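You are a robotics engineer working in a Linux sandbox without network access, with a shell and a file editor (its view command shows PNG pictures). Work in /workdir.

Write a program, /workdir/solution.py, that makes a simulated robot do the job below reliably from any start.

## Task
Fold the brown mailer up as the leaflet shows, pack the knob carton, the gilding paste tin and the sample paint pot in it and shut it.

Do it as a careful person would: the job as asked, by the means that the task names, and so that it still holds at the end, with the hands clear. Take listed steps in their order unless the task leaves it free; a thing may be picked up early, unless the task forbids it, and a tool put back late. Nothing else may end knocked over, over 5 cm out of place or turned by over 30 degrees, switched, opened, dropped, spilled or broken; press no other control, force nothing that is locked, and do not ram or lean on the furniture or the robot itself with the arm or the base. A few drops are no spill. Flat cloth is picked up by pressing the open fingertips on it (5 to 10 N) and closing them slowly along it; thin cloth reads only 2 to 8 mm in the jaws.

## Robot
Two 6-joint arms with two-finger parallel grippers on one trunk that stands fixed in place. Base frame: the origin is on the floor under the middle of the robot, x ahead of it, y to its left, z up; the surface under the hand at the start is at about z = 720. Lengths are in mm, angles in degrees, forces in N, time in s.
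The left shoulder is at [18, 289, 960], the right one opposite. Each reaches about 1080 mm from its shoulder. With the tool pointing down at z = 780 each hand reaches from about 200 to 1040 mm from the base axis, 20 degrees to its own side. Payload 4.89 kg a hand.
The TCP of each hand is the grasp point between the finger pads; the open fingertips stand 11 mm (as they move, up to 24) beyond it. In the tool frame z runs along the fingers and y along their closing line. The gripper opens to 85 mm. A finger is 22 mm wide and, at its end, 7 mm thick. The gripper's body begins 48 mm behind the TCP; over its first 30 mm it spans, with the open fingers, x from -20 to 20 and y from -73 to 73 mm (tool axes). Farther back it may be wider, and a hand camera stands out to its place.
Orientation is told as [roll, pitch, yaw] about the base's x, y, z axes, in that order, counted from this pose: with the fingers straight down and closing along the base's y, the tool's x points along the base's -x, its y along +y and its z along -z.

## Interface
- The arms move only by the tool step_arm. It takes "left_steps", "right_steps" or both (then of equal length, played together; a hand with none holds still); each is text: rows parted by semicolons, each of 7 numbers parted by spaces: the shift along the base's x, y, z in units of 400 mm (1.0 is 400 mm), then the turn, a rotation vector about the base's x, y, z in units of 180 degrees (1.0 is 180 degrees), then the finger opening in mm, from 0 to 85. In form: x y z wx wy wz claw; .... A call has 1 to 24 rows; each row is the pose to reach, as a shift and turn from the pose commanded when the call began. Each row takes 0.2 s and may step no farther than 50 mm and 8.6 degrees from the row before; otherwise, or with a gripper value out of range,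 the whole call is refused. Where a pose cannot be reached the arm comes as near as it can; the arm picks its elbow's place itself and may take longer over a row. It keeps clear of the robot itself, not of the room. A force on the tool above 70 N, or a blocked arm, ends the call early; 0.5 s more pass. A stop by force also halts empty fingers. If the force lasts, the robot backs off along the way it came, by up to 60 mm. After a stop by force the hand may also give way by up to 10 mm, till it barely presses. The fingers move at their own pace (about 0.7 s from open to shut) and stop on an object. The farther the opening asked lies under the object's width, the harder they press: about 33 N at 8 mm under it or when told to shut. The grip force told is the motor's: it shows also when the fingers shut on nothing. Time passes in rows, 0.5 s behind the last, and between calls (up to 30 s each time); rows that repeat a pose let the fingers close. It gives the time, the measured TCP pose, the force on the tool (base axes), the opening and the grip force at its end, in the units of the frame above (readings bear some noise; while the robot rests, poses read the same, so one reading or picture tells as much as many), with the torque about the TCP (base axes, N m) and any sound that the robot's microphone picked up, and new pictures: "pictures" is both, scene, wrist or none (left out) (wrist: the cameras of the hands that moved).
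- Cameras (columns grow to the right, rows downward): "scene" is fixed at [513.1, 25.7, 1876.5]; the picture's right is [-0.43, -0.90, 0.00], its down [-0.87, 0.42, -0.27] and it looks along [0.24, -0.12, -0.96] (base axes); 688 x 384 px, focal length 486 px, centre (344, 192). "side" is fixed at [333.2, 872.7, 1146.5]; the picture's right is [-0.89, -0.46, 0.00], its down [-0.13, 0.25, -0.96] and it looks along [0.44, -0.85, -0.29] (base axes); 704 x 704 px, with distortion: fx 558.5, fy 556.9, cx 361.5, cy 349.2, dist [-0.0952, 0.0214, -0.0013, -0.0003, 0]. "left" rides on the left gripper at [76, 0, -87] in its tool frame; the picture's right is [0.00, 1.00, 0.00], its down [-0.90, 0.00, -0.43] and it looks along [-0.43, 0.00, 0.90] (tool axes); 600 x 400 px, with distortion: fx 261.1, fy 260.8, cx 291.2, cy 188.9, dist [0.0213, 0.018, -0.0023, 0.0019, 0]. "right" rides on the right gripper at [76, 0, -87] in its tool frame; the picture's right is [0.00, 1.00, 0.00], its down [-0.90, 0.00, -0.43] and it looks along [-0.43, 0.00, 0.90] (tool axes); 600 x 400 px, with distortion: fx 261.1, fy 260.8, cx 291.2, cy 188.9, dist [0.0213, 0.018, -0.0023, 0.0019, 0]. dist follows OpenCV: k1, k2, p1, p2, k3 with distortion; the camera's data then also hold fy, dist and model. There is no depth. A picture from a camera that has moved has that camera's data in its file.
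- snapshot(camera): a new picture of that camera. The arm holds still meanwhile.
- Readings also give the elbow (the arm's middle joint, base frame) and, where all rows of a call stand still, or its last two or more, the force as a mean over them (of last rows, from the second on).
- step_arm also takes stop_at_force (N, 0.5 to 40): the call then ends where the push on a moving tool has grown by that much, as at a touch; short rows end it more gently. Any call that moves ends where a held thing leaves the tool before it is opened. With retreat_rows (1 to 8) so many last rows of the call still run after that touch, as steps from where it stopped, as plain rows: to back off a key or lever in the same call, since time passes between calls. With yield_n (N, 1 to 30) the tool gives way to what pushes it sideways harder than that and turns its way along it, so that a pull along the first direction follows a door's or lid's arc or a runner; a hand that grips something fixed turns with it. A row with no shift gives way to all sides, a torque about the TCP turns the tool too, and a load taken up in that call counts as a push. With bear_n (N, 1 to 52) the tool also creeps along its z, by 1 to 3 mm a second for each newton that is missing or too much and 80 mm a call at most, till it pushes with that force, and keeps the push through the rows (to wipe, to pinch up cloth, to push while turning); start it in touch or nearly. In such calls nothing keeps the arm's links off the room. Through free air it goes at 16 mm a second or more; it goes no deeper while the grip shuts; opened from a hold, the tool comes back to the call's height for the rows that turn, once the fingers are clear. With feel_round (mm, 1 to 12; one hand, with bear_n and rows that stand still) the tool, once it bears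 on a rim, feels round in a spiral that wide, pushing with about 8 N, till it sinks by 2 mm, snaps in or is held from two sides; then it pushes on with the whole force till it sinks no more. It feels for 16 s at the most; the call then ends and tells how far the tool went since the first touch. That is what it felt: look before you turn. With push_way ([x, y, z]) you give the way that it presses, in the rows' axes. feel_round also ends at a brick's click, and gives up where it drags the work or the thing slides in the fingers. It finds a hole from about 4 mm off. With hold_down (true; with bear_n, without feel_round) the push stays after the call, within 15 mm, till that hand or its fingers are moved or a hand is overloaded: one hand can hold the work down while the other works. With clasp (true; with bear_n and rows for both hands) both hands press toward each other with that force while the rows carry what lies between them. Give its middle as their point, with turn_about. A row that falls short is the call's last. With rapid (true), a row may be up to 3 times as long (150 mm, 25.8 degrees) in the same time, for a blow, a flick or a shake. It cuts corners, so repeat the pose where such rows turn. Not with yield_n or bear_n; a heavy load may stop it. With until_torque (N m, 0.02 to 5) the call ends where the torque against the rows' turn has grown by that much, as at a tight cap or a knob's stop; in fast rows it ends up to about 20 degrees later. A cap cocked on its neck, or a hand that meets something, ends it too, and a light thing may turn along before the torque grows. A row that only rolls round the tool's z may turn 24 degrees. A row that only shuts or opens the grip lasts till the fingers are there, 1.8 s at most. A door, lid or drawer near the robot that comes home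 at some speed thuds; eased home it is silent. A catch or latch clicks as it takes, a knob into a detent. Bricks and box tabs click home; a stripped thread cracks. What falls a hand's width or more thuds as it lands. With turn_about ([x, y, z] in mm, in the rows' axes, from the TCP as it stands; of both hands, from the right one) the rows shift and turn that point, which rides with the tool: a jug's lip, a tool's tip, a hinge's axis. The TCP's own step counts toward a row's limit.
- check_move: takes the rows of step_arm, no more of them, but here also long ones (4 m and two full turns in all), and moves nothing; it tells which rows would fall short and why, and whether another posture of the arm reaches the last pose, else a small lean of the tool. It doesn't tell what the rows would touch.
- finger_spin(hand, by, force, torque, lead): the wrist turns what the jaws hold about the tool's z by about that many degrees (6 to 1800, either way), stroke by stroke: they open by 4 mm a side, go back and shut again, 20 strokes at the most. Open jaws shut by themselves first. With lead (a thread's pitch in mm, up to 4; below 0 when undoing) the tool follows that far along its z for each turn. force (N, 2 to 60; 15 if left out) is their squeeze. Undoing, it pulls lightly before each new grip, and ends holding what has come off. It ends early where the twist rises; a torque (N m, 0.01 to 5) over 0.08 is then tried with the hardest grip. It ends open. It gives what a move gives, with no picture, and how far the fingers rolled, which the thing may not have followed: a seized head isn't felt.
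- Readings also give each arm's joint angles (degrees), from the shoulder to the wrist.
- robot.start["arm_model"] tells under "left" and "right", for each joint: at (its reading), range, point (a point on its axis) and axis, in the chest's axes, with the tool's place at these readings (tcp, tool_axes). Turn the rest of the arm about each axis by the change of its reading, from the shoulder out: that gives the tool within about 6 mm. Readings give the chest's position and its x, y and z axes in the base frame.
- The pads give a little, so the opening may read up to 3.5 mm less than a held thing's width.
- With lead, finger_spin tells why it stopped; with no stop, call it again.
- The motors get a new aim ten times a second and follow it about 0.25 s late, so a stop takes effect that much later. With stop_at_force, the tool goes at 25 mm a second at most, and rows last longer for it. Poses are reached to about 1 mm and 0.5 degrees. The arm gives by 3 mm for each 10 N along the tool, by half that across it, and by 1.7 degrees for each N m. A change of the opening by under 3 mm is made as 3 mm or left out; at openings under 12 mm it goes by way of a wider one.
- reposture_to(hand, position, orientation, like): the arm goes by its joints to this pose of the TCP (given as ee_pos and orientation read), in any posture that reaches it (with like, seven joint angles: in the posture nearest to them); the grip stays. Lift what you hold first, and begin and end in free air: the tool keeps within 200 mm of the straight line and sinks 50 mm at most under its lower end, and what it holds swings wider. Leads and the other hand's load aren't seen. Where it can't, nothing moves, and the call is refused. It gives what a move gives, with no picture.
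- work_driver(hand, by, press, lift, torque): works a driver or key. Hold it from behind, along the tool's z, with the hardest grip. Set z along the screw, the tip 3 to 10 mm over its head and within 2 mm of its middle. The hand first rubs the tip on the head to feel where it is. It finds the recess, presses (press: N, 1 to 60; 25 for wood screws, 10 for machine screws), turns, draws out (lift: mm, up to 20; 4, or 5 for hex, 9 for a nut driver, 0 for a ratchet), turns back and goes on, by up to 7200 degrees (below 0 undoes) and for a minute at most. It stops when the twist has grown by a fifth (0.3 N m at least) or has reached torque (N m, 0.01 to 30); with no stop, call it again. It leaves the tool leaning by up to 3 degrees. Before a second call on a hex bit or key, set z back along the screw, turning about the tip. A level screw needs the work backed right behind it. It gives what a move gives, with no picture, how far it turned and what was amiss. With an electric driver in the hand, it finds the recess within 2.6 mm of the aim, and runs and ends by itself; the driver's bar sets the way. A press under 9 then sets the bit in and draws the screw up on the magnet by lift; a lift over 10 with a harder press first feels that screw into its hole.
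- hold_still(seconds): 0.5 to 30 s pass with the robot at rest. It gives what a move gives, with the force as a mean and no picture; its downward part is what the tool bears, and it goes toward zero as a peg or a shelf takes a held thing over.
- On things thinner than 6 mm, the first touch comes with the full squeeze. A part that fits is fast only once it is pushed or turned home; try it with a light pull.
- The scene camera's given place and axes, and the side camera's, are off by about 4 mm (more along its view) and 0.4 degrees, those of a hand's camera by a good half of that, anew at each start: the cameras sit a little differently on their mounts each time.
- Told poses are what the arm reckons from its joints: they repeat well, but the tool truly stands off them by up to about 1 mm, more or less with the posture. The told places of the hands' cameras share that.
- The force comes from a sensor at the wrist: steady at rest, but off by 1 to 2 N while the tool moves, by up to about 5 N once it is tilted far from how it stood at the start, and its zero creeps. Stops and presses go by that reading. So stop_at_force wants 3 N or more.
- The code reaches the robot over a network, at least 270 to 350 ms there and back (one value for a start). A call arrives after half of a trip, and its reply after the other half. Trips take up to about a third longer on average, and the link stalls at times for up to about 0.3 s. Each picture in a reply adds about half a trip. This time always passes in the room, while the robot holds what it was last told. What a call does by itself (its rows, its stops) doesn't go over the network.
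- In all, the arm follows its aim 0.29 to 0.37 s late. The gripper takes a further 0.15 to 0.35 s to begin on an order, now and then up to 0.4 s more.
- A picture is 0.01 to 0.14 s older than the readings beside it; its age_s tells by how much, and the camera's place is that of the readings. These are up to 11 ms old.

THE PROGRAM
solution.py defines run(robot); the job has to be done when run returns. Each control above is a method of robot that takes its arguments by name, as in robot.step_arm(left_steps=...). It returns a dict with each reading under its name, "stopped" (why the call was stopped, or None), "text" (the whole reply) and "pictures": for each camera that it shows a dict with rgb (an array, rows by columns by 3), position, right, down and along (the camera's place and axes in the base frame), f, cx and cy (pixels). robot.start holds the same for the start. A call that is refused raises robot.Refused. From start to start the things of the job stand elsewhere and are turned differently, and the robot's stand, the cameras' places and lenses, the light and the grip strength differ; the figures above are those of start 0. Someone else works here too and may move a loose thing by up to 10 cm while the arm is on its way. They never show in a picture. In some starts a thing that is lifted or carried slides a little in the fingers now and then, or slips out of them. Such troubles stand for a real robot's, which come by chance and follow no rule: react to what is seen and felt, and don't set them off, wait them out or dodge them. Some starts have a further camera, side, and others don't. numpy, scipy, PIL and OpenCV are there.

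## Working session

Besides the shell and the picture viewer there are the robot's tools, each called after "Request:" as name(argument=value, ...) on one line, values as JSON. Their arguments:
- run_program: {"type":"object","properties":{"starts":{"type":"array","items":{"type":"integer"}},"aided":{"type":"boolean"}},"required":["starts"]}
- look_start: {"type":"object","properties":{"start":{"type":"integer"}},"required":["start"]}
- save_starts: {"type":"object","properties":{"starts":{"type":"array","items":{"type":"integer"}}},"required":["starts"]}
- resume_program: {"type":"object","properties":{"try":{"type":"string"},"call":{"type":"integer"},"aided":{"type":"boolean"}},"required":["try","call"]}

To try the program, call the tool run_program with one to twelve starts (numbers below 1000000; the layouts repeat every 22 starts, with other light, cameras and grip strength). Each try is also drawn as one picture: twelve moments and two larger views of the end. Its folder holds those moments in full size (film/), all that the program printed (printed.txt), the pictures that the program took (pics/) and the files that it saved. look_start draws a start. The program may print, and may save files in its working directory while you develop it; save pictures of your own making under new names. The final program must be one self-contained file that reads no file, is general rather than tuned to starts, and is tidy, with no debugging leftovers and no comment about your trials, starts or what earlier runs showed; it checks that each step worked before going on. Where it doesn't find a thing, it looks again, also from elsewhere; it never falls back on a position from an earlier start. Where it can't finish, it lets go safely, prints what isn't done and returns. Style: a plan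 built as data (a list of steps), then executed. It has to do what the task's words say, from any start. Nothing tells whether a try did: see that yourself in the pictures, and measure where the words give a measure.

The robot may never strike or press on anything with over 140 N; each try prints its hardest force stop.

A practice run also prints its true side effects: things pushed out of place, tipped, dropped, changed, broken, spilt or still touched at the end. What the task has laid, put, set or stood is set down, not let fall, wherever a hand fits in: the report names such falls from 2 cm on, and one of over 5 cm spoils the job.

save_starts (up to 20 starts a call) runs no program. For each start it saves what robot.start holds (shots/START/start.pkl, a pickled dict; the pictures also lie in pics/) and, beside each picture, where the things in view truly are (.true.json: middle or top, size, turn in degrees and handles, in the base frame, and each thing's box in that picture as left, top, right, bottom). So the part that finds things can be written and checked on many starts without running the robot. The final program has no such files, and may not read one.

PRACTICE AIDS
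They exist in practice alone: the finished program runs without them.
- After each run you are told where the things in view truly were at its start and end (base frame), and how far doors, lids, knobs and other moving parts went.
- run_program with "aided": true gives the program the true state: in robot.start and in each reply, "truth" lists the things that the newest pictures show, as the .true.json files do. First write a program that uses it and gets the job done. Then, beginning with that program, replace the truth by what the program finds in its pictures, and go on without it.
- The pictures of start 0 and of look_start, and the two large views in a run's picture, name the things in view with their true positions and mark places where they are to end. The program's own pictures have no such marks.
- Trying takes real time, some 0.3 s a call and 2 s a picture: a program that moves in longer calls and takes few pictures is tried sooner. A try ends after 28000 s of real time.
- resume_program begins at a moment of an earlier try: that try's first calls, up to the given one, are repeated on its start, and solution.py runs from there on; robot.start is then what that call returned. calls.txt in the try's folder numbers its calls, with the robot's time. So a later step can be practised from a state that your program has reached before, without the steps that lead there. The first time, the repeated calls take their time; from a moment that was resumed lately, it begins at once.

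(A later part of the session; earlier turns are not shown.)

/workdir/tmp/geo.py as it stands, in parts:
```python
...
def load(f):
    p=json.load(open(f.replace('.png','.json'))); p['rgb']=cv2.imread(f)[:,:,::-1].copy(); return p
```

```bash
cd /workdir; ls; ls runs | tail -5; cat tmp/base.py
```

```text
pics
runs
shots
solution.py
start0
tmp
015_start0
016_start0
017_start0
018_start0
019_start0
import numpy as np, cv2, pickle, time
T0=time.time()
from scipy.spatial.transform import Rotation as Rot
R0=np.diag([-1.,1,-1])
def rpy(r,p,y): return Rot.from_euler('xyz',[r,p,y],degrees=True).as_matrix()@R0
def rot(axis,deg):
    a=np.array(axis,float); return Rot.from_rotvec(a/np.linalg.norm(a)*np.radians(deg)).as_matrix()
def lean_yaw(h,R):
    z=R[:,2]; c=np.cross([0,0,-1],z); n=np.linalg.norm(c)
    rv=c/max(n,1e-9)*np.arctan2(n,-z[2])
    Y=Rot.from_rotvec(-rv).as_matrix()@R@R0
    yaw=np.degrees(np.arctan2(Y[1,0],Y[0,0])); mid=-35 if h=='left' else 35
    return np.r_[np.degrees(rv[:2]),(yaw-mid+180)%360-180+mid]
def from_lean_yaw(a): return Rot.from_rotvec([a[0],a[1],0],degrees=True).as_matrix()@rot((0,0,1),a[2])@R0
def log(*a):
    with open('log.txt','a') as f: print(*a,file=f)
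class Bot:
    def __init__(s,robot):
        s.r=robot; s.last=robot.start
        s.cmd={h:s.meas(h) for h in('left','right')}
        s.grip={h:min(85,s.last[h+'_gripper_width']) for h in('left','right')}
    def meas(s,h): return np.array(s.last[h+'_ee_pos'],float), rpy(*s.last[h+'_orientation'])
    def F(s,h): return np.array(s.last[h+'_contact_force'],float)
    def interp(s,h,wps,v,w):
        p,R=s.cmd[h]; g=s.grip[h]; out=[]
        for wp in wps:
            p1=p if wp[0] is None else np.array(wp[0],float); R1=R if len(wp)<2 or wp[1] is None else wp[1]
            g=g if len(wp)<3 or wp[2] is None else wp[2]
            a0,a1=lean_yaw(h,R),lean_yaw(h,R1)
            ang=np.hypot(np.linalg.norm((a1-a0)[:2]),abs((a1-a0)[2])+0.3*np.linalg.norm((a1-a0)[:2])*(abs((a1-a0)[2])>5))
            n=max(1,int(np.ceil(max(np.linalg.norm(p1-p)/v,np.degrees(0)+ang/w)-1e-6)))
            for i in range(1,n+1): out.append((p+(p1-p)*i/n,from_lean_yaw(a0+(a1-a0)*i/n),g))
            p,R=p1,R1
        return out
    def go(s,left=None,right=None,v=40,w=8,pictures=None,free=False,**kw):
        rows={h:s.interp(h,x,v,w) for h,x in(('left',left),('right',right)) if x}
        n=max(map(len,rows.values()))
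        for h in rows: rows[h]+=[rows[h][-1]]*(n-len(rows[h]))
        for k in range(0,n,24):
            a=dict(kw)
            for h in rows:
                p0,Q=s.cmd[h]
                a[h+'_steps']='; '.join(' '.join('%.5f'%x for x in[*((p-p0)/400),*(Rot.from_matrix(R@Q.T).as_rotvec()/np.pi),g]) for p,R,g in rows[h][k:k+24])
            if pictures and k+24>=n: a['pictures']=pictures
            s.last=s.r.step_arm(**a)
            for h in rows:
                p,R,g=rows[h][k:k+24][-1]; s.cmd[h]=(p,R); s.grip[h]=g
            s.say(rows)
            extra=[l for l in s.last['text'].split('\n') if not any(l.startswith(k) for k in('time','left_','right_','chest','left j','right j','stops so','stopped in'))]; extra=[l[:150] for l in extra]
            if any(extra): print('   >>',extra)
            far=any(np.linalg.norm(s.meas(h)[0]-s.cmd[h][0])>12 for h in rows)
            if s.last['stopped'] or far or 'bear_n' in kw or 'yield_n' in kw:
                for h in rows: s.cmd[h]=s.meas(h)
                if s.last['stopped'] or far: break
        if free:
            for h in rows:
                if np.linalg.norm(s.meas(h)[0]-s.cmd[h][0])>0.9: s.cmd[h]=s.meas(h)
        return s.last
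    def say(s,hs):
        L=s.last
        for h in hs: log('t%.1f/%.0f'%(L['time'],time.time()-T0),h[0],L[h+'_ee_pos'],L[h+'_orientation'],'err',np.round(s.meas(h)[0]-s.cmd[h][0],1),'F',L[h+'_contact_force'],'w',L[h+'_gripper_width'],L[h+'_grasp_force'],(L['stopped'] or '')[:60],L.get('sound',''))
    def snap(s,*cams):
        for c in cams: r=s.r.snapshot(camera=c)
        return r

    def truth(s,cams=('scene',),show=True):
        T={}
        for c in cams:
            r=s.r.snapshot(camera=c)
            T.update({t['name'].replace('brown mailer ',''):t for t in r['truth']})
        m=T.get('brown mailer')
        if show: print('TRUTH',m and (m['centre'],m['yaw'],m['tilt']),{''.join(w[0] for w in n.split()):t['now'] for n,t in sorted(T.items()) if 'now' in t})
        return T
    def hold(s,t=0.5):
        s.last=s.r.hold_still(seconds=t); s.say(['left','right'])

def unit(a): a=np.array(a,float); return a/np.linalg.norm(a)
def axes(z,x):
    z=unit(z); x=unit(np.array(x,float)-z*np.dot(x,z)); return np.column_stack([x,np.cross(z,x),z])
PIV={'back wall':(0,56.5),'front wall':(0,-56.5),'left outer wall':(-93.3,0),'right outer wall':(93.3,0),'brown mailer':(0,0)}
FLAT={'left front ear':(-90,-86.3),'right front ear':(90,-86.3),'left back ear':(-90,86.3),'right back ear':(90,86.3),'left inner wall':(-158,0),'right inner wall':(158,0),'left wall top':(-151.3,0),'right wall top':(151.3,0),'lid':(0,114.7),'tuck flap':(0,224.4),'left lid wing':(-81.7,168),'right lid wing':(81.7,168)}
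class Frame:
    def __init__(s,c,yaw): s.c=np.array([c[0],c[1],720.]); s.yaw=yaw; s.R=rot((0,0,1),yaw)
    def p(s,*a): return s.c+s.R@np.array(a,float).ravel()
    def inv(s,p): return (np.array(p)-s.c)@s.R
    def tip(s,p,z,x,g=None,off=(0,0,23.5)):
        R=s.R@axes(z,x); return (s.p(p)-R@np.array(off,float),R,g)
def frame_of(T,flat=False):
    M=dict(PIV,**FLAT) if flat else PIV
    A=np.array([M[n] for n in M if n in T]); B=np.array([T[n].get('pivot',T[n]['centre'])[:2] for n in M if n in T])
    a=A-A.mean(0); q=B-B.mean(0)
    yaw=np.arctan2((a[:,0]*q[:,1]-a[:,1]*q[:,0]).sum(),(a*q).sum())
    if len(A)<3: yaw=np.radians(T['brown mailer']['yaw'])
    R=rot((0,0,1),np.degrees(yaw))[:2,:2]; c=B.mean(0)-R@A.mean(0)
    print('frame',np.round(c,1),round(np.degrees(yaw),2))
    return Frame(c,np.degrees(yaw))
def sind(a): return np.sin(np.radians(a))
def cosd(a): return np.cos(np.radians(a))
def angs(b):
    T={t['name'].replace('brown mailer ',''):t for t in b.last.get('truth',[])}; m=T.get('brown mailer')
    print('   ANG',m and (m['centre'],m['yaw'],m['tilt']),{''.join(w[0] for w in n.split()):t['now'] for n,t in sorted(T.items()) if 'now' in t})

def now(b,n):
    for t in b.last.get('truth',[]):
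        if t['name']=='brown mailer '+n: return t.get('now')
```

```bash
cd /workdir; cat tmp/prim.py; echo ------; cat tmp/p4.py; echo -----; cat runs/019_start0/calls.txt | cut -c1-200; cat runs/019_start0/printed.txt | cut -c1-250
```

```text
UP=np.array([0,0,1.])
def lean(du,dv):
    """tool z for a hand whose body leans du degrees toward +u and dv toward +v"""
    return unit([-np.tan(np.radians(du)),-np.tan(np.radians(dv)),-1])
def tilted(az,t,xaz):
    """tool axes (blank frame): camera toward azimuth xaz when upright, body tilted t deg toward azimuth az"""
    return rot((-sind(az),cosd(az),0),t)@axes((0,0,-1),(cosd(xaz),sind(xaz),0))
def at(B,p,R,off=(0,0,23.5),g=None):
    R=B.R@R; return (B.p(p)-R@np.array(off,float),R,g)
def get(b,cams=('scene',)):
    T=b.truth(cams); return T
def tf(b):
    return {t['name'].replace('brown mailer ',''):t for t in b.last.get('truth',[])}
def hold(b,B,h,u,v,R,n=30,z=3,other=None,high=70,bias=(0,0)):
    o={} if other is None else {'left' if h=='right' else 'right':other}
    b.go(**{h:[at(B,np.array([u,v,z])-R[:,2]*high,R,g=0),at(B,(u,v,z+7+11*np.hypot(*R[:2,2])),R,g=0)]},**o)
    b.go(**{h:[at(B,(u,v,z-4),R)]},v=3,stop_at_force=4)
    w=unit(np.array([-0.26,0.08 if h=='left' else -0.12,-1])+B.R@[*bias,0])
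    b.go(**{h:[(None,)]*3},bear_n=n,hold_down=True,push_way=[float(x) for x in w])

def lift_path(B,p0,e0,L,az,xaz,angs,pre=((0,85,110),(5,5,10)),tilt=((25,50),(0,45)),k0=1.3):
    """p0: point on the hinge; e0: flat radial direction; az: azimuth of the edge's normal"""
    e0=np.array([*e0,0.]); p0=np.array([*p0,1.5]); m=np.array([cosd(az),sind(az),0]); out=[]
    sx=-11 if cosd(xaz-az)>0 else 11
    for a in angs:
        Q=rot(np.cross(e0,UP),a); tau=a+np.interp(a,*tilt)
        pr=np.interp(a,*pre); k=np.interp(a,[0,85,110],[k0,k0,1.5])
        out.append(at(B,p0+Q@(L*e0-pr*m-k*UP),Q@tilted(az,tau,xaz),off=(sx,0,23.5)))
    return out
def wrap(a,period=360): return (a+period/2)%period-period/2
COUPLES=[(((185,-52.5),90),((-185,52.5),-90)),(((76.5,243),180),((-141,-80),0)),(((70,-114),90),((-109,206.5),-70))]
MID=np.array([0,45.])
def turn_blank(b,B,gyaw=-90):
    need=wrap(gyaw-B.yaw); opts=[]; sg=np.sign(need)
    for pair in COUPLES:
        pair=[(np.array([sg*q[0],q[1]]),a if sg>0 else 180-a) for q,a in pair]
        d=B.p(*pair[1][0],0)-B.p(*pair[0][0],0); dev=wrap(np.degrees(np.arctan2(d[1],d[0]))-90,180)
        turn=np.clip(dev+need,-55,55)-dev
        if abs(dev)<=55: opts.append((abs(need-turn)+0.01*max(abs(dev),abs(dev+turn)),turn,sorted(pair,key=lambda q:-B.p(*q[0],0)[1])))
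    _,turn,pair=min(opts,key=lambda o:o[0])
    def both(F,gap,z):
        out={}
        for h,(q,a) in zip(('left','right'),pair):
            xaz=a+180*round((180-B.yaw-turn/2-a)/180)
            out[h]=[at(F,(*(q-(11+gap)*np.array([cosd(a),sind(a)])),z),tilted(0,0,xaz),g=0)]
        return out
    def chain(*L): return {h:sum((x[h] for x in L),[]) for h in('left','right')}
    b.go(**chain(both(B,12,70),both(B,12,8)),free=True)
    b.go(**both(B,12,0.3),v=4)
    Fs=[Frame((0,0),B.yaw+turn*s) for s in np.linspace(0,1,int(abs(turn)/4)+2)]
    Fs=[Frame(B.p(*MID,0)-F.R@[*MID,0],F.yaw) for F in Fs]
    b.go(**chain(*[both(F,1,0.3) for F in Fs],both(Fs[-1],1,0.3)),v=14)
    print(b.last['left_ee_pos'][2],b.last['right_ee_pos'][2],b.F('left'),b.F('right'))
    b.go(**chain(both(Fs[-1],5,3),both(Fs[-1],10,80)),free=True)
    return Fs[-1]
def drag(b,B,goal):
    D=rpy(0,0,0); m=B.p(0,25,0); d=np.r_[np.array(goal)-B.p(*MID,0)[:2],0]
    p=m-d/6*min(1,150/np.linalg.norm(d))
    b.go(right=[(p+[0,0,100],D,0),(p+[0,0,32],)],free=True)
    b.go(right=[(p+[0,0,20],)],v=3,stop_at_force=3)
    p=b.cmd['right'][0]-[0,0,6]
    b.go(right=[(p,),(p+d/0.75,),(None,)],v=20)
    b.go(right=[(p+d/0.75+[0,0,60],)],free=True)
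def let_go(b,h,R,d=40):
    p=b.cmd[h][0]; b.go(**{h:[(p-b.cmd[h][1][:,2]*d,)]},v=20); b.cmd[h]=b.meas(h)
def lift(b,B,h,p0,e0,L,az,xaz,angs,name,k0=1.3,**k):
    m=np.array([cosd(az),sind(az),0]); E=np.array([*p0,0])+L*np.array([*e0,0]); R=tilted(az,0,xaz); off=(-11 if cosd(xaz-az)>0 else 11,0,23.5)
    b.go(**{h:[at(B,E+7*m+70*UP,R,off,0),at(B,E+7*m+7*UP,R,off,0)]},free=True)
    Fz=b.F(h)
    b.go(**{h:[at(B,E+7*m-4*UP,R,off)]},v=3,stop_at_force=3)
    z=B.inv(b.cmd[h][0])[2]-23.5
    b.go(**{h:[at(B,E-6*m+(z+0.3)*UP,R,off)]},v=2,stop_at_force=3.5)
    e=(B.inv(b.cmd[h][0]+b.cmd[h][1]@off)-E)@m; print('table %.1f edge %.1f'%(z,e))
    G=Frame(B.c[:2],B.yaw); G.c=B.p(e*m+z*UP)
    F0=b.F(h)*0+Fz
    for A in angs:
        b.go(**{h:lift_path(G,p0,e0,L,az,xaz,A,k0=k0,**k)},v=6,w=6)
        print('  a',A[-1],np.round((b.F(h)-F0)@B.R,1),end=''); angs_(b)
    return G
def angs_(b,lim=0.6):
    T=tf(b); m=T.get('brown mailer')
    print('   ',m and (m['centre'][:2],m['yaw'],m['tilt']),' '.join('%s=%.0f'%(''.join(w[0] for w in n.split()),t['now']) for n,t in sorted(T.items()) if abs(t.get('now',0))>lim))
------
def run(robot):
    b=Bot(robot)
    D=rpy(0,0,0)
    B=frame_of(b.truth(show=False),True)
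    b.go(left=[((450,300,900),D)])
    drag(b,B,(580,0))
    b.go(right=[((535,-200,880),D)],free=True)
    B=frame_of(b.truth(show=False),True)
    turn_blank(b,B)
    b.go(left=[((400,200,900),D)],right=[((535,-200,880),D)],free=True)
    B=frame_of(b.truth(show=False),True)
    hold(b,B,'left',-72,-42,tilted(-135,45,-90),n=30,bias=(0.05,0.12))
    k=dict(pre=((0,25,45,100,120),(3.8,3.8,5,5,10)),tilt=((25,60,110,130),(0,25,25,5)))
    G=lift(b,B,'right',(112,56.5),(0,1),148.9,70,-110,[[0,0],[2,4,6,8,10],[12,15],[17,20],[25,30,40,50],[60,70,80,90],[100,110,120,130]],'back wall',**k)
    for t in (30,) if now(b,'back wall') and now(b,'back wall')>100 else ():
        b.hold(t); angs_(b)
    b.go(right=lift_path(G,(112,56.5),(0,1),148.9,70,-110,[120,110,100,90,80,70,60,50],**dict(k,pre=((0,1),(10,10)))),v=15); angs_(b)
    b.snap('side','scene'); angs_(b)
-----
1 3.7 s step_arm
2 5.5 s step_arm
3 9.8 s step_arm
4 12.4 s step_arm
5 12.7 s snapshot
6 15.6 s step_arm
7 17.5 s step_arm
8 21.4 s step_arm
9 22.9 s step_arm
10 24.8 s step_arm
11 25.2 s snapshot
12 25.8 s snapshot
13 27.7 s step_arm
14 30.4 s step_arm
15 32.2 s step_arm
16 34.5 s step_arm
17 36.0 s step_arm
18 38.3 s step_arm
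19 38.7 s snapshot
20 41.7 s step_arm
21 43.2 s step_arm
22 45.5 s step_arm
23 47.1 s step_arm
24 49.4 s step_arm
25 49.8 s snapshot
26 52.6 s step_arm
27 54.7 s step_arm
28 56.3 s step_arm
29 59.2 s step_arm
30 61.1 s step_arm
31 63.2 s step_arm
32 64.6 s step_arm
33 66.7 s step_arm
34 68.3 s step_arm
35 70.0 s step_arm
36 73.7 s step_arm
37 78.5 s step_arm
38 83.6 s step_arm
39 88.0 s step_arm
40 88.4 s snapshot
41 89.0 s snapshot
frame [576.4 -13. ] -103.24
frame [540.   10.1] -103.85
743.7 743.8 [ 0.2 -0.5  0.5] [-0.9  0.7 -0.8]
frame [5.391e+02 4.000e-01] -90.35
table -0.3 edge 1.2
  a 0 [3.5 5.1 0.1]    ([538.0, 0.0], -91.0, 0) 
  a 10 [-0.2  0.2 -0.4]    ([538.0, 0.0], -91.0, 0) rlw=1
  a 15 [-0.8 -1.3 -0.6]    ([538.0, 0.0], -91.0, 0) rlw=1
  a 20 [ 0.  -0.4 -0.6]    ([538.0, 0.0], -91.0, 0) rlw=1
  a 50 [-2.  -0.8 -0.9]    ([538.0, 0.0], -91.0, 0) rlw=1
  a 90 [-2.6 -1.5 -1.5]    ([538.0, 0.0], -91.0, 0) rlw=1
  a 130 [-1.3 -0.6 -0.7]    ([538.0, 0.0], -91.0, 0) 
    ([538.0, 0.0], -91.0, 0) rlw=1
    ([538.0, 0.0], -91.0, 0) rlw=1
```

```bash
cd /workdir; cat tmp/panel.py; echo -----; cat tmp/kin.py; echo ----; cat tmp/geo.py; cat tmp/mont.py; cat tmp/dry.py
```

```text
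import numpy as np, cv2
from kin import hand_pts, rv2m
def mir(P): return [(-u,v) for u,v in P]
def sym(P): return P+mir(P)[::-1]
EAR=[(55.5,0),(54,27),(41,51),(5,51),(3,49),(3,0)]
PAN={'base':(None,None,None,sym([(93.3,-56.5),(93.3,56.5)])),
 'fw':('base',(0,-56.5),(0,-1),sym([(90,-56.5),(90,-114),(10,-114),(7,-107),(1,-104)])),
 'bw':('base',(0,56.5),(0,1),sym([(90,56.5),(90,114.7)])),
 'l':('bw',(0,114.7),(0,1),sym([(81.7,114.7),(81.7,224.4)])),
 'tf':('l',(0,224.4),(0,1),sym([(76.5,224.4),(76.5,260),(72,270.6),(61.5,275)]))}
for s,k in((1,'r'),(-1,'l')):
    m=(lambda P:P) if s>0 else mir
    PAN[k+'fe']=('fw',(90*s,0),(s,0),m([(90+e,-56.5-h) for h,e in EAR]))
    PAN[k+'be']=('bw',(90*s,0),(s,0),m([(90+e,56.5+h) for h,e in EAR]))
    PAN[k+'ow']=('base',(93.3*s,0),(s,0),m([(93.3,-58),(151.3,-58),(151.3,58),(93.3,58)]))
    PAN[k+'wt']=(k+'ow',(151.3*s,0),(s,0),m([(151.3,-54),(158,-54),(158,54),(151.3,54)]))
    PAN[k+'iw']=(k+'wt',(158*s,0),(s,0),m([(158,-54),(213.5,-51),(213.5,51),(158,54)]))
    PAN[k+'lw']=('l',(81.7*s,0),(s,0),m([(81.7,116),(100,123),(115,138),(127,158),(130,170),(130,199),(88,214),(81.7,220)]))
def poses(A):
    T={}
    for n,(par,p,e,poly) in PAN.items():
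        if par is None: T[n]=(np.eye(3),np.zeros(3)); continue
        R,t=T[par]; Q=rv2m(np.cross([*e,0],[0,0,1.])*np.radians(A.get(n,0))); p=np.array([*p,1.5])
        T[n]=(R@Q,R@(p-Q@p)+t)
    return T
def polys(A):
    return {n:np.c_[np.array(PAN[n][3]),np.full(len(PAN[n][3]),1.5)]@R.T+t for n,(R,t) in poses(A).items()}
def dist(S,A):
    out={}
    for n,(R,t) in poses(A).items():
        L=(S[:,:3]-t)@R; P=np.array(PAN[n][3],np.float32)
        d=pdist(L[:,:2],P)
        D=np.hypot(d,np.maximum(np.abs(L[:,2]-1.5)-1.5,0))-S[:,3]; i=D.argmin(); out[n]=(D[i],i)
    return out
def spheres(B,p,R,g):
    H=hand_pts(g); return np.c_[B.inv(p+H[:,:3]@R.T),H[:,3]],H
def report(B,p,R,g,A,lim=8):
    S,H=spheres(B,p,R,g); r={n:(round(d,1),tuple(int(x) for x in H[i,:3])) for n,(d,i) in dist(S,A).items() if d<lim}
    i=(S[:,2]-S[:,3]).argmin()
    if S[i,2]-S[i,3]<lim: r['table']=(round(S[i,2]-S[i,3],1),tuple(int(x) for x in H[i,:3]))
    return ' '.join('%s %.1f %s'%(n,*x) for n,x in r.items())
def draw(B,hands,A,view,sc=1.4,W=520,Hh=440):
    az,el=np.radians(view); f=np.array([np.cos(el)*np.sin(az),np.cos(el)*np.cos(az),-np.sin(el)]); r=np.array([np.cos(az),-np.sin(az),0]); d=np.cross(f,r)
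    im=np.full((Hh,W,3),235,np.uint8); it=[]
    pr=lambda P:np.stack([(P-[0,20,70])@r*sc+W/2,(P-[0,20,70])@d*sc+Hh/2],-1)
    for n,P in polys(A).items(): it.append((P.mean(0)@f+(1000 if P[:,2].max()<3 else 0),'p',pr(P)))
    for k,(p,R,g) in enumerate(hands):
        for s in spheres(B,p,R,g)[0]: it.append((s[:3]@f,k,(pr(s[:3]),s[3]*sc)))
    for _,k,x in sorted(it,key=lambda a:-a[0]):
        if k=='p':
            o=im.copy(); cv2.fillPoly(o,[x.astype(np.int32)],(110,160,200)); im=cv2.addWeighted(o,.7,im,.3,0); cv2.polylines(im,[x.astype(np.int32)],True,(20,50,90),1,cv2.LINE_AA)
        else: cv2.circle(im,tuple(int(a) for a in x[0]),int(x[1]),[(160,60,60),(60,130,60)][k],1,cv2.LINE_AA)
    return im

def pdist(X,P):
    a=P[None]; e=np.roll(P,-1,0)[None]-a; w=X[:,None]-a
    t=np.clip((w*e).sum(-1)/np.maximum((e*e).sum(-1),1e-9),0,1); d=np.linalg.norm(w-t[...,None]*e,axis=-1).min(1)
    y0=a[...,1]; y1=y0+e[...,1]; Y=X[:,1:2]
    c=((y0>Y)!=(y1>Y))&(X[:,:1]<a[...,0]+(Y-y0)/np.where(e[...,1]==0,1e-9,e[...,1])*e[...,0])
    return np.where(c.sum(1)%2==1,0,d)
def gap(S1,S2): return (np.linalg.norm(S1[:,None,:3]-S2[None,:,:3],axis=2)-S1[:,None,3]-S2[None,:,3]).min()
def arm(B,p,R,g):
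    H=np.vstack([hand_pts(g),[(0,0,-215,42),(0,0,-242,45),(0,0,-270,42)]]); return np.c_[B.inv(p+H[:,:3]@R.T),H[:,3]]
-----
import numpy as np, pickle
from scipy.spatial.transform import Rotation as Rot
R0=np.diag([-1.,1,-1])
def rv2m(v):
    t=np.linalg.norm(v)
    if t<1e-12: return np.eye(3)
    k=v/t; K=np.array([[0,-k[2],k[1]],[k[2],0,-k[0]],[-k[1],k[0],0]])
    return np.eye(3)+np.sin(t)*K+(1-np.cos(t))*K@K
J=[0,1,3,4,5,6]
class Kin:
    def __init__(s,m,chest=(0,0,960)):
        s.at=np.array(m['at'])[J]; s.rng=np.array(m['range'])[J]; s.pt=np.array(m['point'])[J]+chest
        s.ax=np.array(m['axis'])[J]; s.ax/=np.linalg.norm(s.ax,axis=1)[:,None]
        s.tcp=np.array(m['tcp'])+chest; s.Rt=Rot.from_matrix(np.array(m['tool_axes']).T).as_matrix(); s.q=s.at.copy()
    def fk(s,q):
        R=np.eye(3); t=np.zeros(3); P=[]; A=[]
        for i in range(6):
            p=R@s.pt[i]+t; a=R@s.ax[i]; P.append(p); A.append(a)
            Q=rv2m(a*np.radians(q[i]-s.at[i])); R=Q@R; t=Q@(t-p)+p
        return R@s.tcp+t,R@s.Rt,np.array(P),np.array(A)
    def ik(s,p,R,q=None):
        q=(s.q if q is None else q).copy()
        for it in range(40):
            p0,Q,P,A=s.fk(q)
            e=np.r_[p-p0,200*Rot.from_matrix(R@Q.T).as_rotvec()]
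            if np.linalg.norm(e)<0.05: break
            Jm=np.vstack([np.cross(A,p0-P).T,200*A.T])
            d=np.degrees(np.linalg.solve(Jm.T@Jm+25*np.eye(6),Jm.T@e))
            d*=min(1,15/np.abs(d).max())
            q=np.clip(q+d,s.rng[:,0]+3,s.rng[:,1]-3)
        return q,np.linalg.norm(e)
def hand_pts(g):
    """sample spheres (x,y,z,r) of the gripper in the tool frame"""
    h=g/2; ly=h-5.5; lz=np.sqrt(57.5**2-ly**2); zj=60.9+lz-138.4; tip=zj+45
    S=[]
    for sg in(-1,1):
        for z in np.linspace(tip-3.5,tip-34,7):
            for x in(-7.5,0,7.5): S.append((x,sg*(h+3.5),z,3.5))
        for z in np.linspace(tip-11,tip-34,5):
            for x in(-5,5): S.append((x,sg*(h+8.5),z,4.5))
        a=np.array([h+7.6,zj]); b=np.array([h+25.6,zj-6.5]); c=np.array([55.5+(62-55.5)*min(1,g/45),-64-24*g/85]); d=np.array([13.2,-77.5])
        for t in np.linspace(0,1,4):
            for x in(-8,8): S.append((x,sg*(a+(b-a)*t)[0],(a+(b-a)*t)[1],6.5))
        for t in np.linspace(0,1,7):
            for x in(-8,8): S.append((x,sg*(b+(c-b)*t)[0],(b+(c-b)*t)[1],7))
            for x in(-13,13): S.append((x,sg*(a+(d-a)*t)[0],(a+(d-a)*t)[1],6.5))
        for z in(-78,-95,-112):
            for x in(-18,18): S.append((x,sg*24,z,18))
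    S+=[(0,0,-135,40),(0,0,-160,40),(0,0,-190,40),(84,0,-104,22),(55,0,-120,12),(-55,0,-110,20)]
    return np.array(S)
def body(k,q,g):
    p,R,P,A=k.fk(q); H=hand_pts(g)
    S=[np.c_[p+H[:,:3]@R.T,H[:,3]]]
    z=R[:,2]; w3=P[5]-z*100; w2=P[4]; w1=P[3]
    n2=(w3-w2)/np.linalg.norm(w3-w2); n1=(w2-w1)/np.linalg.norm(w2-w1)
    for a,b,r in((w3+z*50,w3-z*25,42),(w3,w2-n2*25,42),(w2,w1-n1*25,42),(w1,P[2],42),(P[2],P[1],58)):
        n=int(np.linalg.norm(b-a)/25)+2
        S.append(np.c_[a+(b-a)*np.linspace(0,1,n)[:,None],np.full(n,r)])
    return np.vstack(S)
class Mock:
    class Refused(Exception): pass
    def __init__(s,start=0,truth=None):
        s.start=pickle.load(open(f'/workdir/shots/{start}/start.pkl','rb'))
        s.k={h:Kin(s.start['arm_model'][h]) for h in('left','right')}
        s.cmd={h:s.k[h].fk(s.k[h].q)[:2] for h in s.k}; s.g={h:85. for h in s.k}; s.t=0; s.n=0; s.truth=truth; s.log=[]
        s.start['truth']=truth
    def reply(s):
        r={'time':s.t,'stopped':None,'text':'','pictures':s.start['pictures'],'truth':s.truth}
        for h,k in s.k.items():
            p,R=k.fk(k.q)[:2]
            r[h+'_ee_pos']=[round(float(x),1) for x in p]; r[h+'_orientation']=[round(float(x),1) for x in Rot.from_matrix(R@R0).as_euler('xyz',degrees=True)]
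            r[h+'_contact_force']=[0,0,0]; r[h+'_ft_torque']=[0,0,0]; r[h+'_gripper_width']=s.g[h]; r[h+'_grasp_force']=0
        return r
    def snapshot(s,camera): return s.reply()
    def hold_still(s,seconds): s.t+=seconds+.4; s.n+=1; return s.reply()
    def step_arm(s,left_steps=None,right_steps=None,**kw):
        rows={h:np.array([r.split() for r in t.split(';')],float) for h,t in(('left',left_steps),('right',right_steps)) if t}
        n=len(next(iter(rows.values()))); s.n+=1; base=dict(s.cmd); w={}
        for i in range(n):
            for h,r in rows.items():
                p=base[h][0]+400*r[i,:3]; R=rv2m(r[i,3:6]*np.pi)@base[h][1]
                assert np.linalg.norm(p-s.cmd[h][0])<=50 and np.degrees(Rot.from_matrix(R@s.cmd[h][1].T).magnitude())<=8.6,'step'
                q,e=s.k[h].ik(p,R); s.k[h].q=q; s.cmd[h]=(p,R); s.g[h]=r[i,6]
                if e>1: w[h+' short']=(round(e),q.round())
                if abs(q[4]-90)>72: w[h+' near singular']=q.round()
            S={h:body(s.k[h],s.k[h].q,s.g[h]) for h in s.k}
            a,b=S['left'],S['right']
            d=(np.linalg.norm(a[:,None,:3]-b[None,:,:3],axis=2)-a[:,None,3]-b[None,:,3]).min()
            if d<20: w['gap']=min(w.get('gap',99),round(d))
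            for h in rows:
                z=(S[h][:,2]-S[h][:,3]).min()
                if z<719: w[h+' low']=min(w.get(h+' low',999),round(z))
            s.log.append((s.n,{h:(s.cmd[h],s.g[h],s.k[h].q.copy()) for h in s.k}))
        if w: print('!!! call',s.n,w)
        s.t+=n*.2+.9
        return s.reply()
----
import pickle, json, numpy as np, cv2, glob
def ray(p,uv):
    K=np.array([[p['f'],0,p['cx']],[0,p.get('fy',p['f']),p['cy']],[0,0,1]])
    n=cv2.undistortPoints(np.array(uv,float).reshape(-1,1,2),K,np.array(p.get('dist',np.zeros(5)),float)).reshape(-1,2)
    return n[:,:1]*np.array(p['right'])+n[:,1:]*np.array(p['down'])+np.array(p['along'])
def onz(p,uv,z=720):
    d=ray(p,uv); o=np.array(p['position'])
    return o+d*((z-o[2])/d[:,2:])
def proj(p,P):
    P=np.array(P,float); sh=P.shape[:-1]
    d=P.reshape(-1,3)-np.array(p['position'])
    z=d@np.array(p['along']); x=d@np.array(p['right'])/z; y=d@np.array(p['down'])/z
    k=p.get('dist',np.zeros(5)); r2=x*x+y*y
    g=1+k[0]*r2+k[1]*r2*r2+k[4]*r2**3
    xd=x*g+2*k[2]*x*y+k[3]*(r2+2*x*x); yd=y*g+k[2]*(r2+2*y*y)+2*k[3]*x*y
    uv=np.stack([xd*p['f']+p['cx'],yd*p.get('fy',p['f'])+p['cy']],-1)
    uv[z<=1]=-1e4
    return uv.reshape(sh+(2,))
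def ortho(p,x0,x1,y0,y1,z=720,s=1.0):
    xs=np.arange(x1,x0,-s); ys=np.arange(y1,y0,-s)
    X,Y=np.meshgrid(xs,ys,indexing='ij')
    uv=proj(p,np.stack([X,Y,X*0+z],-1)).astype(np.float32)
    return cv2.remap(p['rgb'],uv[...,0],uv[...,1],cv2.INTER_CUBIC)
def load(f):
    p=json.load(open(f.replace('.png','.json'))); p['rgb']=cv2.imread(f)[:,:,::-1].copy(); return p
import sys,cv2,numpy as np
out=sys.argv[1]; cols=int(sys.argv[2]); sc=float(sys.argv[3]); flip=int(sys.argv[4]); fs=sys.argv[5:]
ims=[]
for f in fs:
    im=cv2.imread(f)
    if flip: im=im[::-1,::-1].copy()
    im=cv2.resize(im,None,fx=sc,fy=sc,interpolation=cv2.INTER_CUBIC if sc>1 else cv2.INTER_AREA)
    cv2.putText(im,f.split('/')[-1][:-4],(5,16),0,0.55,(0,255,255),1); ims.append(im)
H=max(i.shape[0] for i in ims); W=max(i.shape[1] for i in ims)
ims=[np.pad(i,((0,H-i.shape[0]),(0,W-i.shape[1]),(0,0))) for i in ims]
while len(ims)%cols: ims.append(ims[0]*0)
cv2.imwrite(out,np.vstack([np.hstack(ims[j:j+cols]) for j in range(0,len(ims),cols)]))
import sys; sys.path.insert(0,'tmp')
from kin import *
import importlib.util
sp=importlib.util.spec_from_file_location('sol','solution.py'); sol=importlib.util.module_from_spec(sp); sp.loader.exec_module(sol)
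c=[float(x) for x in sys.argv[1:4]]
F=sol.Frame(c[:2],c[2])
T=[{'name':'brown mailer '+n if n!='brown mailer' else n,'centre':list(F.p(*p,1)),'yaw':c[2],'tilt':0} for n,p in dict(sol.PIV,**sol.FLAT).items()]
m=Mock(0,T); sol.run(m); print(m.t,m.n)
```

View /workdir/start0/pics/000_side.png

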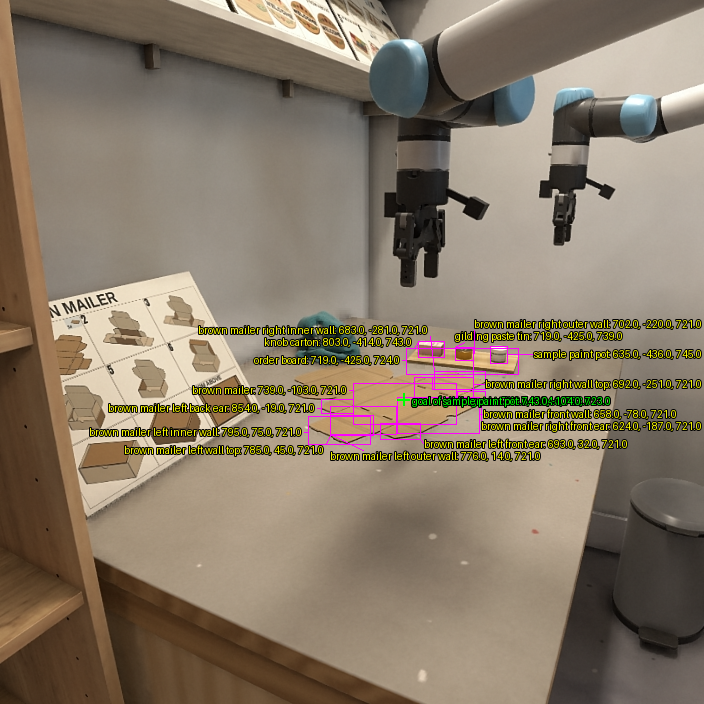

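```bash
cd /workdir; ls runs/019_start0 runs/019_start0/pics runs/019_start0/film; cat runs/019_start0/log.txt | cut -c1-170 | tail -22; ls shots/0 shots/0/*; python3 -c "
import json;T=json.load(open('shots/0/pics/000_scene.true.json')) if False else None
"
```

```text
runs/019_start0:
calls.txt
film
film.png
log.txt
pics
printed.txt
solution.py

runs/019_start0/film:
00_25s.png
01_25s.png
02_32s.png
03_38s.png
04_39s.png
05_46s.png
06_56s.png
07_63s.png
08_68s.png
09_74s.png
10_89s.png
11_89s.png

runs/019_start0/pics:
017_scene.json
017_scene.png
018_scene.json
018_scene.png
027_scene.json
027_scene.png
034_scene.json
034_scene.png
054_side.json
054_side.png
055_scene.json
055_scene.png
t43.2/31 l [658.0, 171.7, 744.2] [-0.1, 0.0, -13.8] err [0.4 0.1 0.4] F [-0.1, -0.2, 0.5] w 0.0 23.8  
t43.2/31 r [422.3, -151.6, 743.7] [0.1, -0.1, -14.0] err [-0.1 -0.1 -0.1] F [-0.9, 0.3, 0.8] w 0.0 26.8  
t45.5/37 l [603.5, 184.2, 743.7] [0.0, -0.1, 0.0] err [ 0.3 -0.1 -0.1] F [0.2, -0.5, 0.5] w 0.0 23.7  
t45.5/37 r [474.1, -186.0, 743.8] [0.1, -0.3, -0.2] err [-0.1 -0.3  0. ] F [-0.9, 0.7, -0.8] w 0.0 27.5  
t47.1/40 l [612.7, 184.1, 823.2] [0.0, -0.1, 0.0] err [ 0.5 -0.2 -0.3] F [-0.3, -0.4, 0.0] w 0.0 23.9  
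t47.1/40 r [464.8, -186.3, 823.1] [0.1, -0.3, -0.2] err [-0.4 -0.6 -0.4] F [-0.5, 0.4, -1.4] w 0.0 26.5  
t49.4/43 l [400.8, 200.4, 899.6] [-0.1, -0.3, 0.0] err [ 0.8  0.4 -0.4] F [0.1, -0.5, -0.2] w 0.0 24.0  
t49.4/43 r [534.2, -200.4, 879.6] [0.1, -0.3, -0.2] err [-0.8 -0.4 -0.4] F [-0.6, 0.0, -0.5] w 0.0 26.7  
t52.6/48 l [485.2, 84.9, 754.9] [-35.1, -29.8, 9.3] err [-0.6  0.4  0.5] F [-2.4, -0.4, -0.7] w 0.0 24.4  
t54.7/51 l [485.3, 85.0, 747.1] [-35.2, -29.8, 9.4] err [-0.5  0.5 11.5] F [-2.2, -0.1, 0.8] w 0.0 23.9 stopped in row 6 (left hand): the force on the tool changed  
t56.3/56 l [484.9, 85.0, 745.1] [-36.1, -30.7, 9.9] err [-0.4  0.  -2. ] F [0.0, 1.1, 26.3] w 0.0 23.7  
t59.2/64 r [760.5, -118.8, 750.5] [0.1, 0.3, -20.3] err [-0.2  0.3  0. ] F [-0.4, 0.3, -0.3] w 0.0 26.7  
t61.1/68 r [760.1, -119.1, 743.2] [0.1, 0.2, -20.3] err [-0.6  0.   3.7] F [-1.1, 0.4, -0.4] w 0.0 26.6 stopped in row 4 (right hand): the force on the tool changed 
t63.2/74 r [755.2, -117.0, 744.0] [0.1, -0.1, -20.3] err [ 6.7 -2.4  0.5] F [0.6, -1.0, 0.4] w 0.0 26.3 stopped in row 6 (right hand): the force on the tool changed 
t64.6/80 r [754.0, -118.0, 743.9] [0.1, -0.5, -20.4] err [ 2.4 -2.2  0.5] F [4.7, -3.2, -0.2] w 0.0 22.4  
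t66.7/87 r [749.9, -117.0, 767.7] [3.1, 0.8, -20.4] err [ 0.5  0.1 -0.8] F [-0.2, 0.5, -0.7] w 0.0 26.5  
t68.3/91 r [746.5, -117.7, 780.7] [4.8, 0.6, -19.8] err [-0.2 -0.  -0.1] F [-1.7, 1.1, -0.9] w 0.0 27.4  
t70.0/95 r [742.8, -118.7, 792.4] [6.4, 0.8, -19.2] err [-0.1 -0.5 -0.4] F [-0.8, 0.3, -0.9] w 0.0 26.3  
t73.7/104 r [706.3, -119.9, 847.9] [16.0, 18.7, -8.2] err [-0.   0.3 -0.7] F [-1.2, 2.3, -1.2] w 0.0 26.8  
t78.5/116 r [617.6, -116.7, 880.3] [22.0, 23.3, 8.6] err [ 0.4 -0.2 -0.7] F [-1.9, 2.9, -1.8] w 0.0 27.1  
t83.6/129 r [520.3, -111.5, 850.8] [15.0, 3.2, 13.5] err [-0.5 -0.  -0.3] F [-1.0, 1.6, -1.0] w 0.0 26.8  
t88.0/139 r [703.6, -118.3, 844.6] [15.9, 18.8, -8.4] err [ 0.3  0.2 -0.4] F [-2.0, 2.4, -0.9] w 0.0 26.2  
shots/0/start.pkl

shots/0:
pics
start.pkl

shots/0/pics:
000_left.json
000_left.png
000_left.true.json
000_right.json
000_right.png
000_right.true.json
000_scene.json
000_scene.png
000_scene.true.json
000_side.json
000_side.png
000_side.true.json
```

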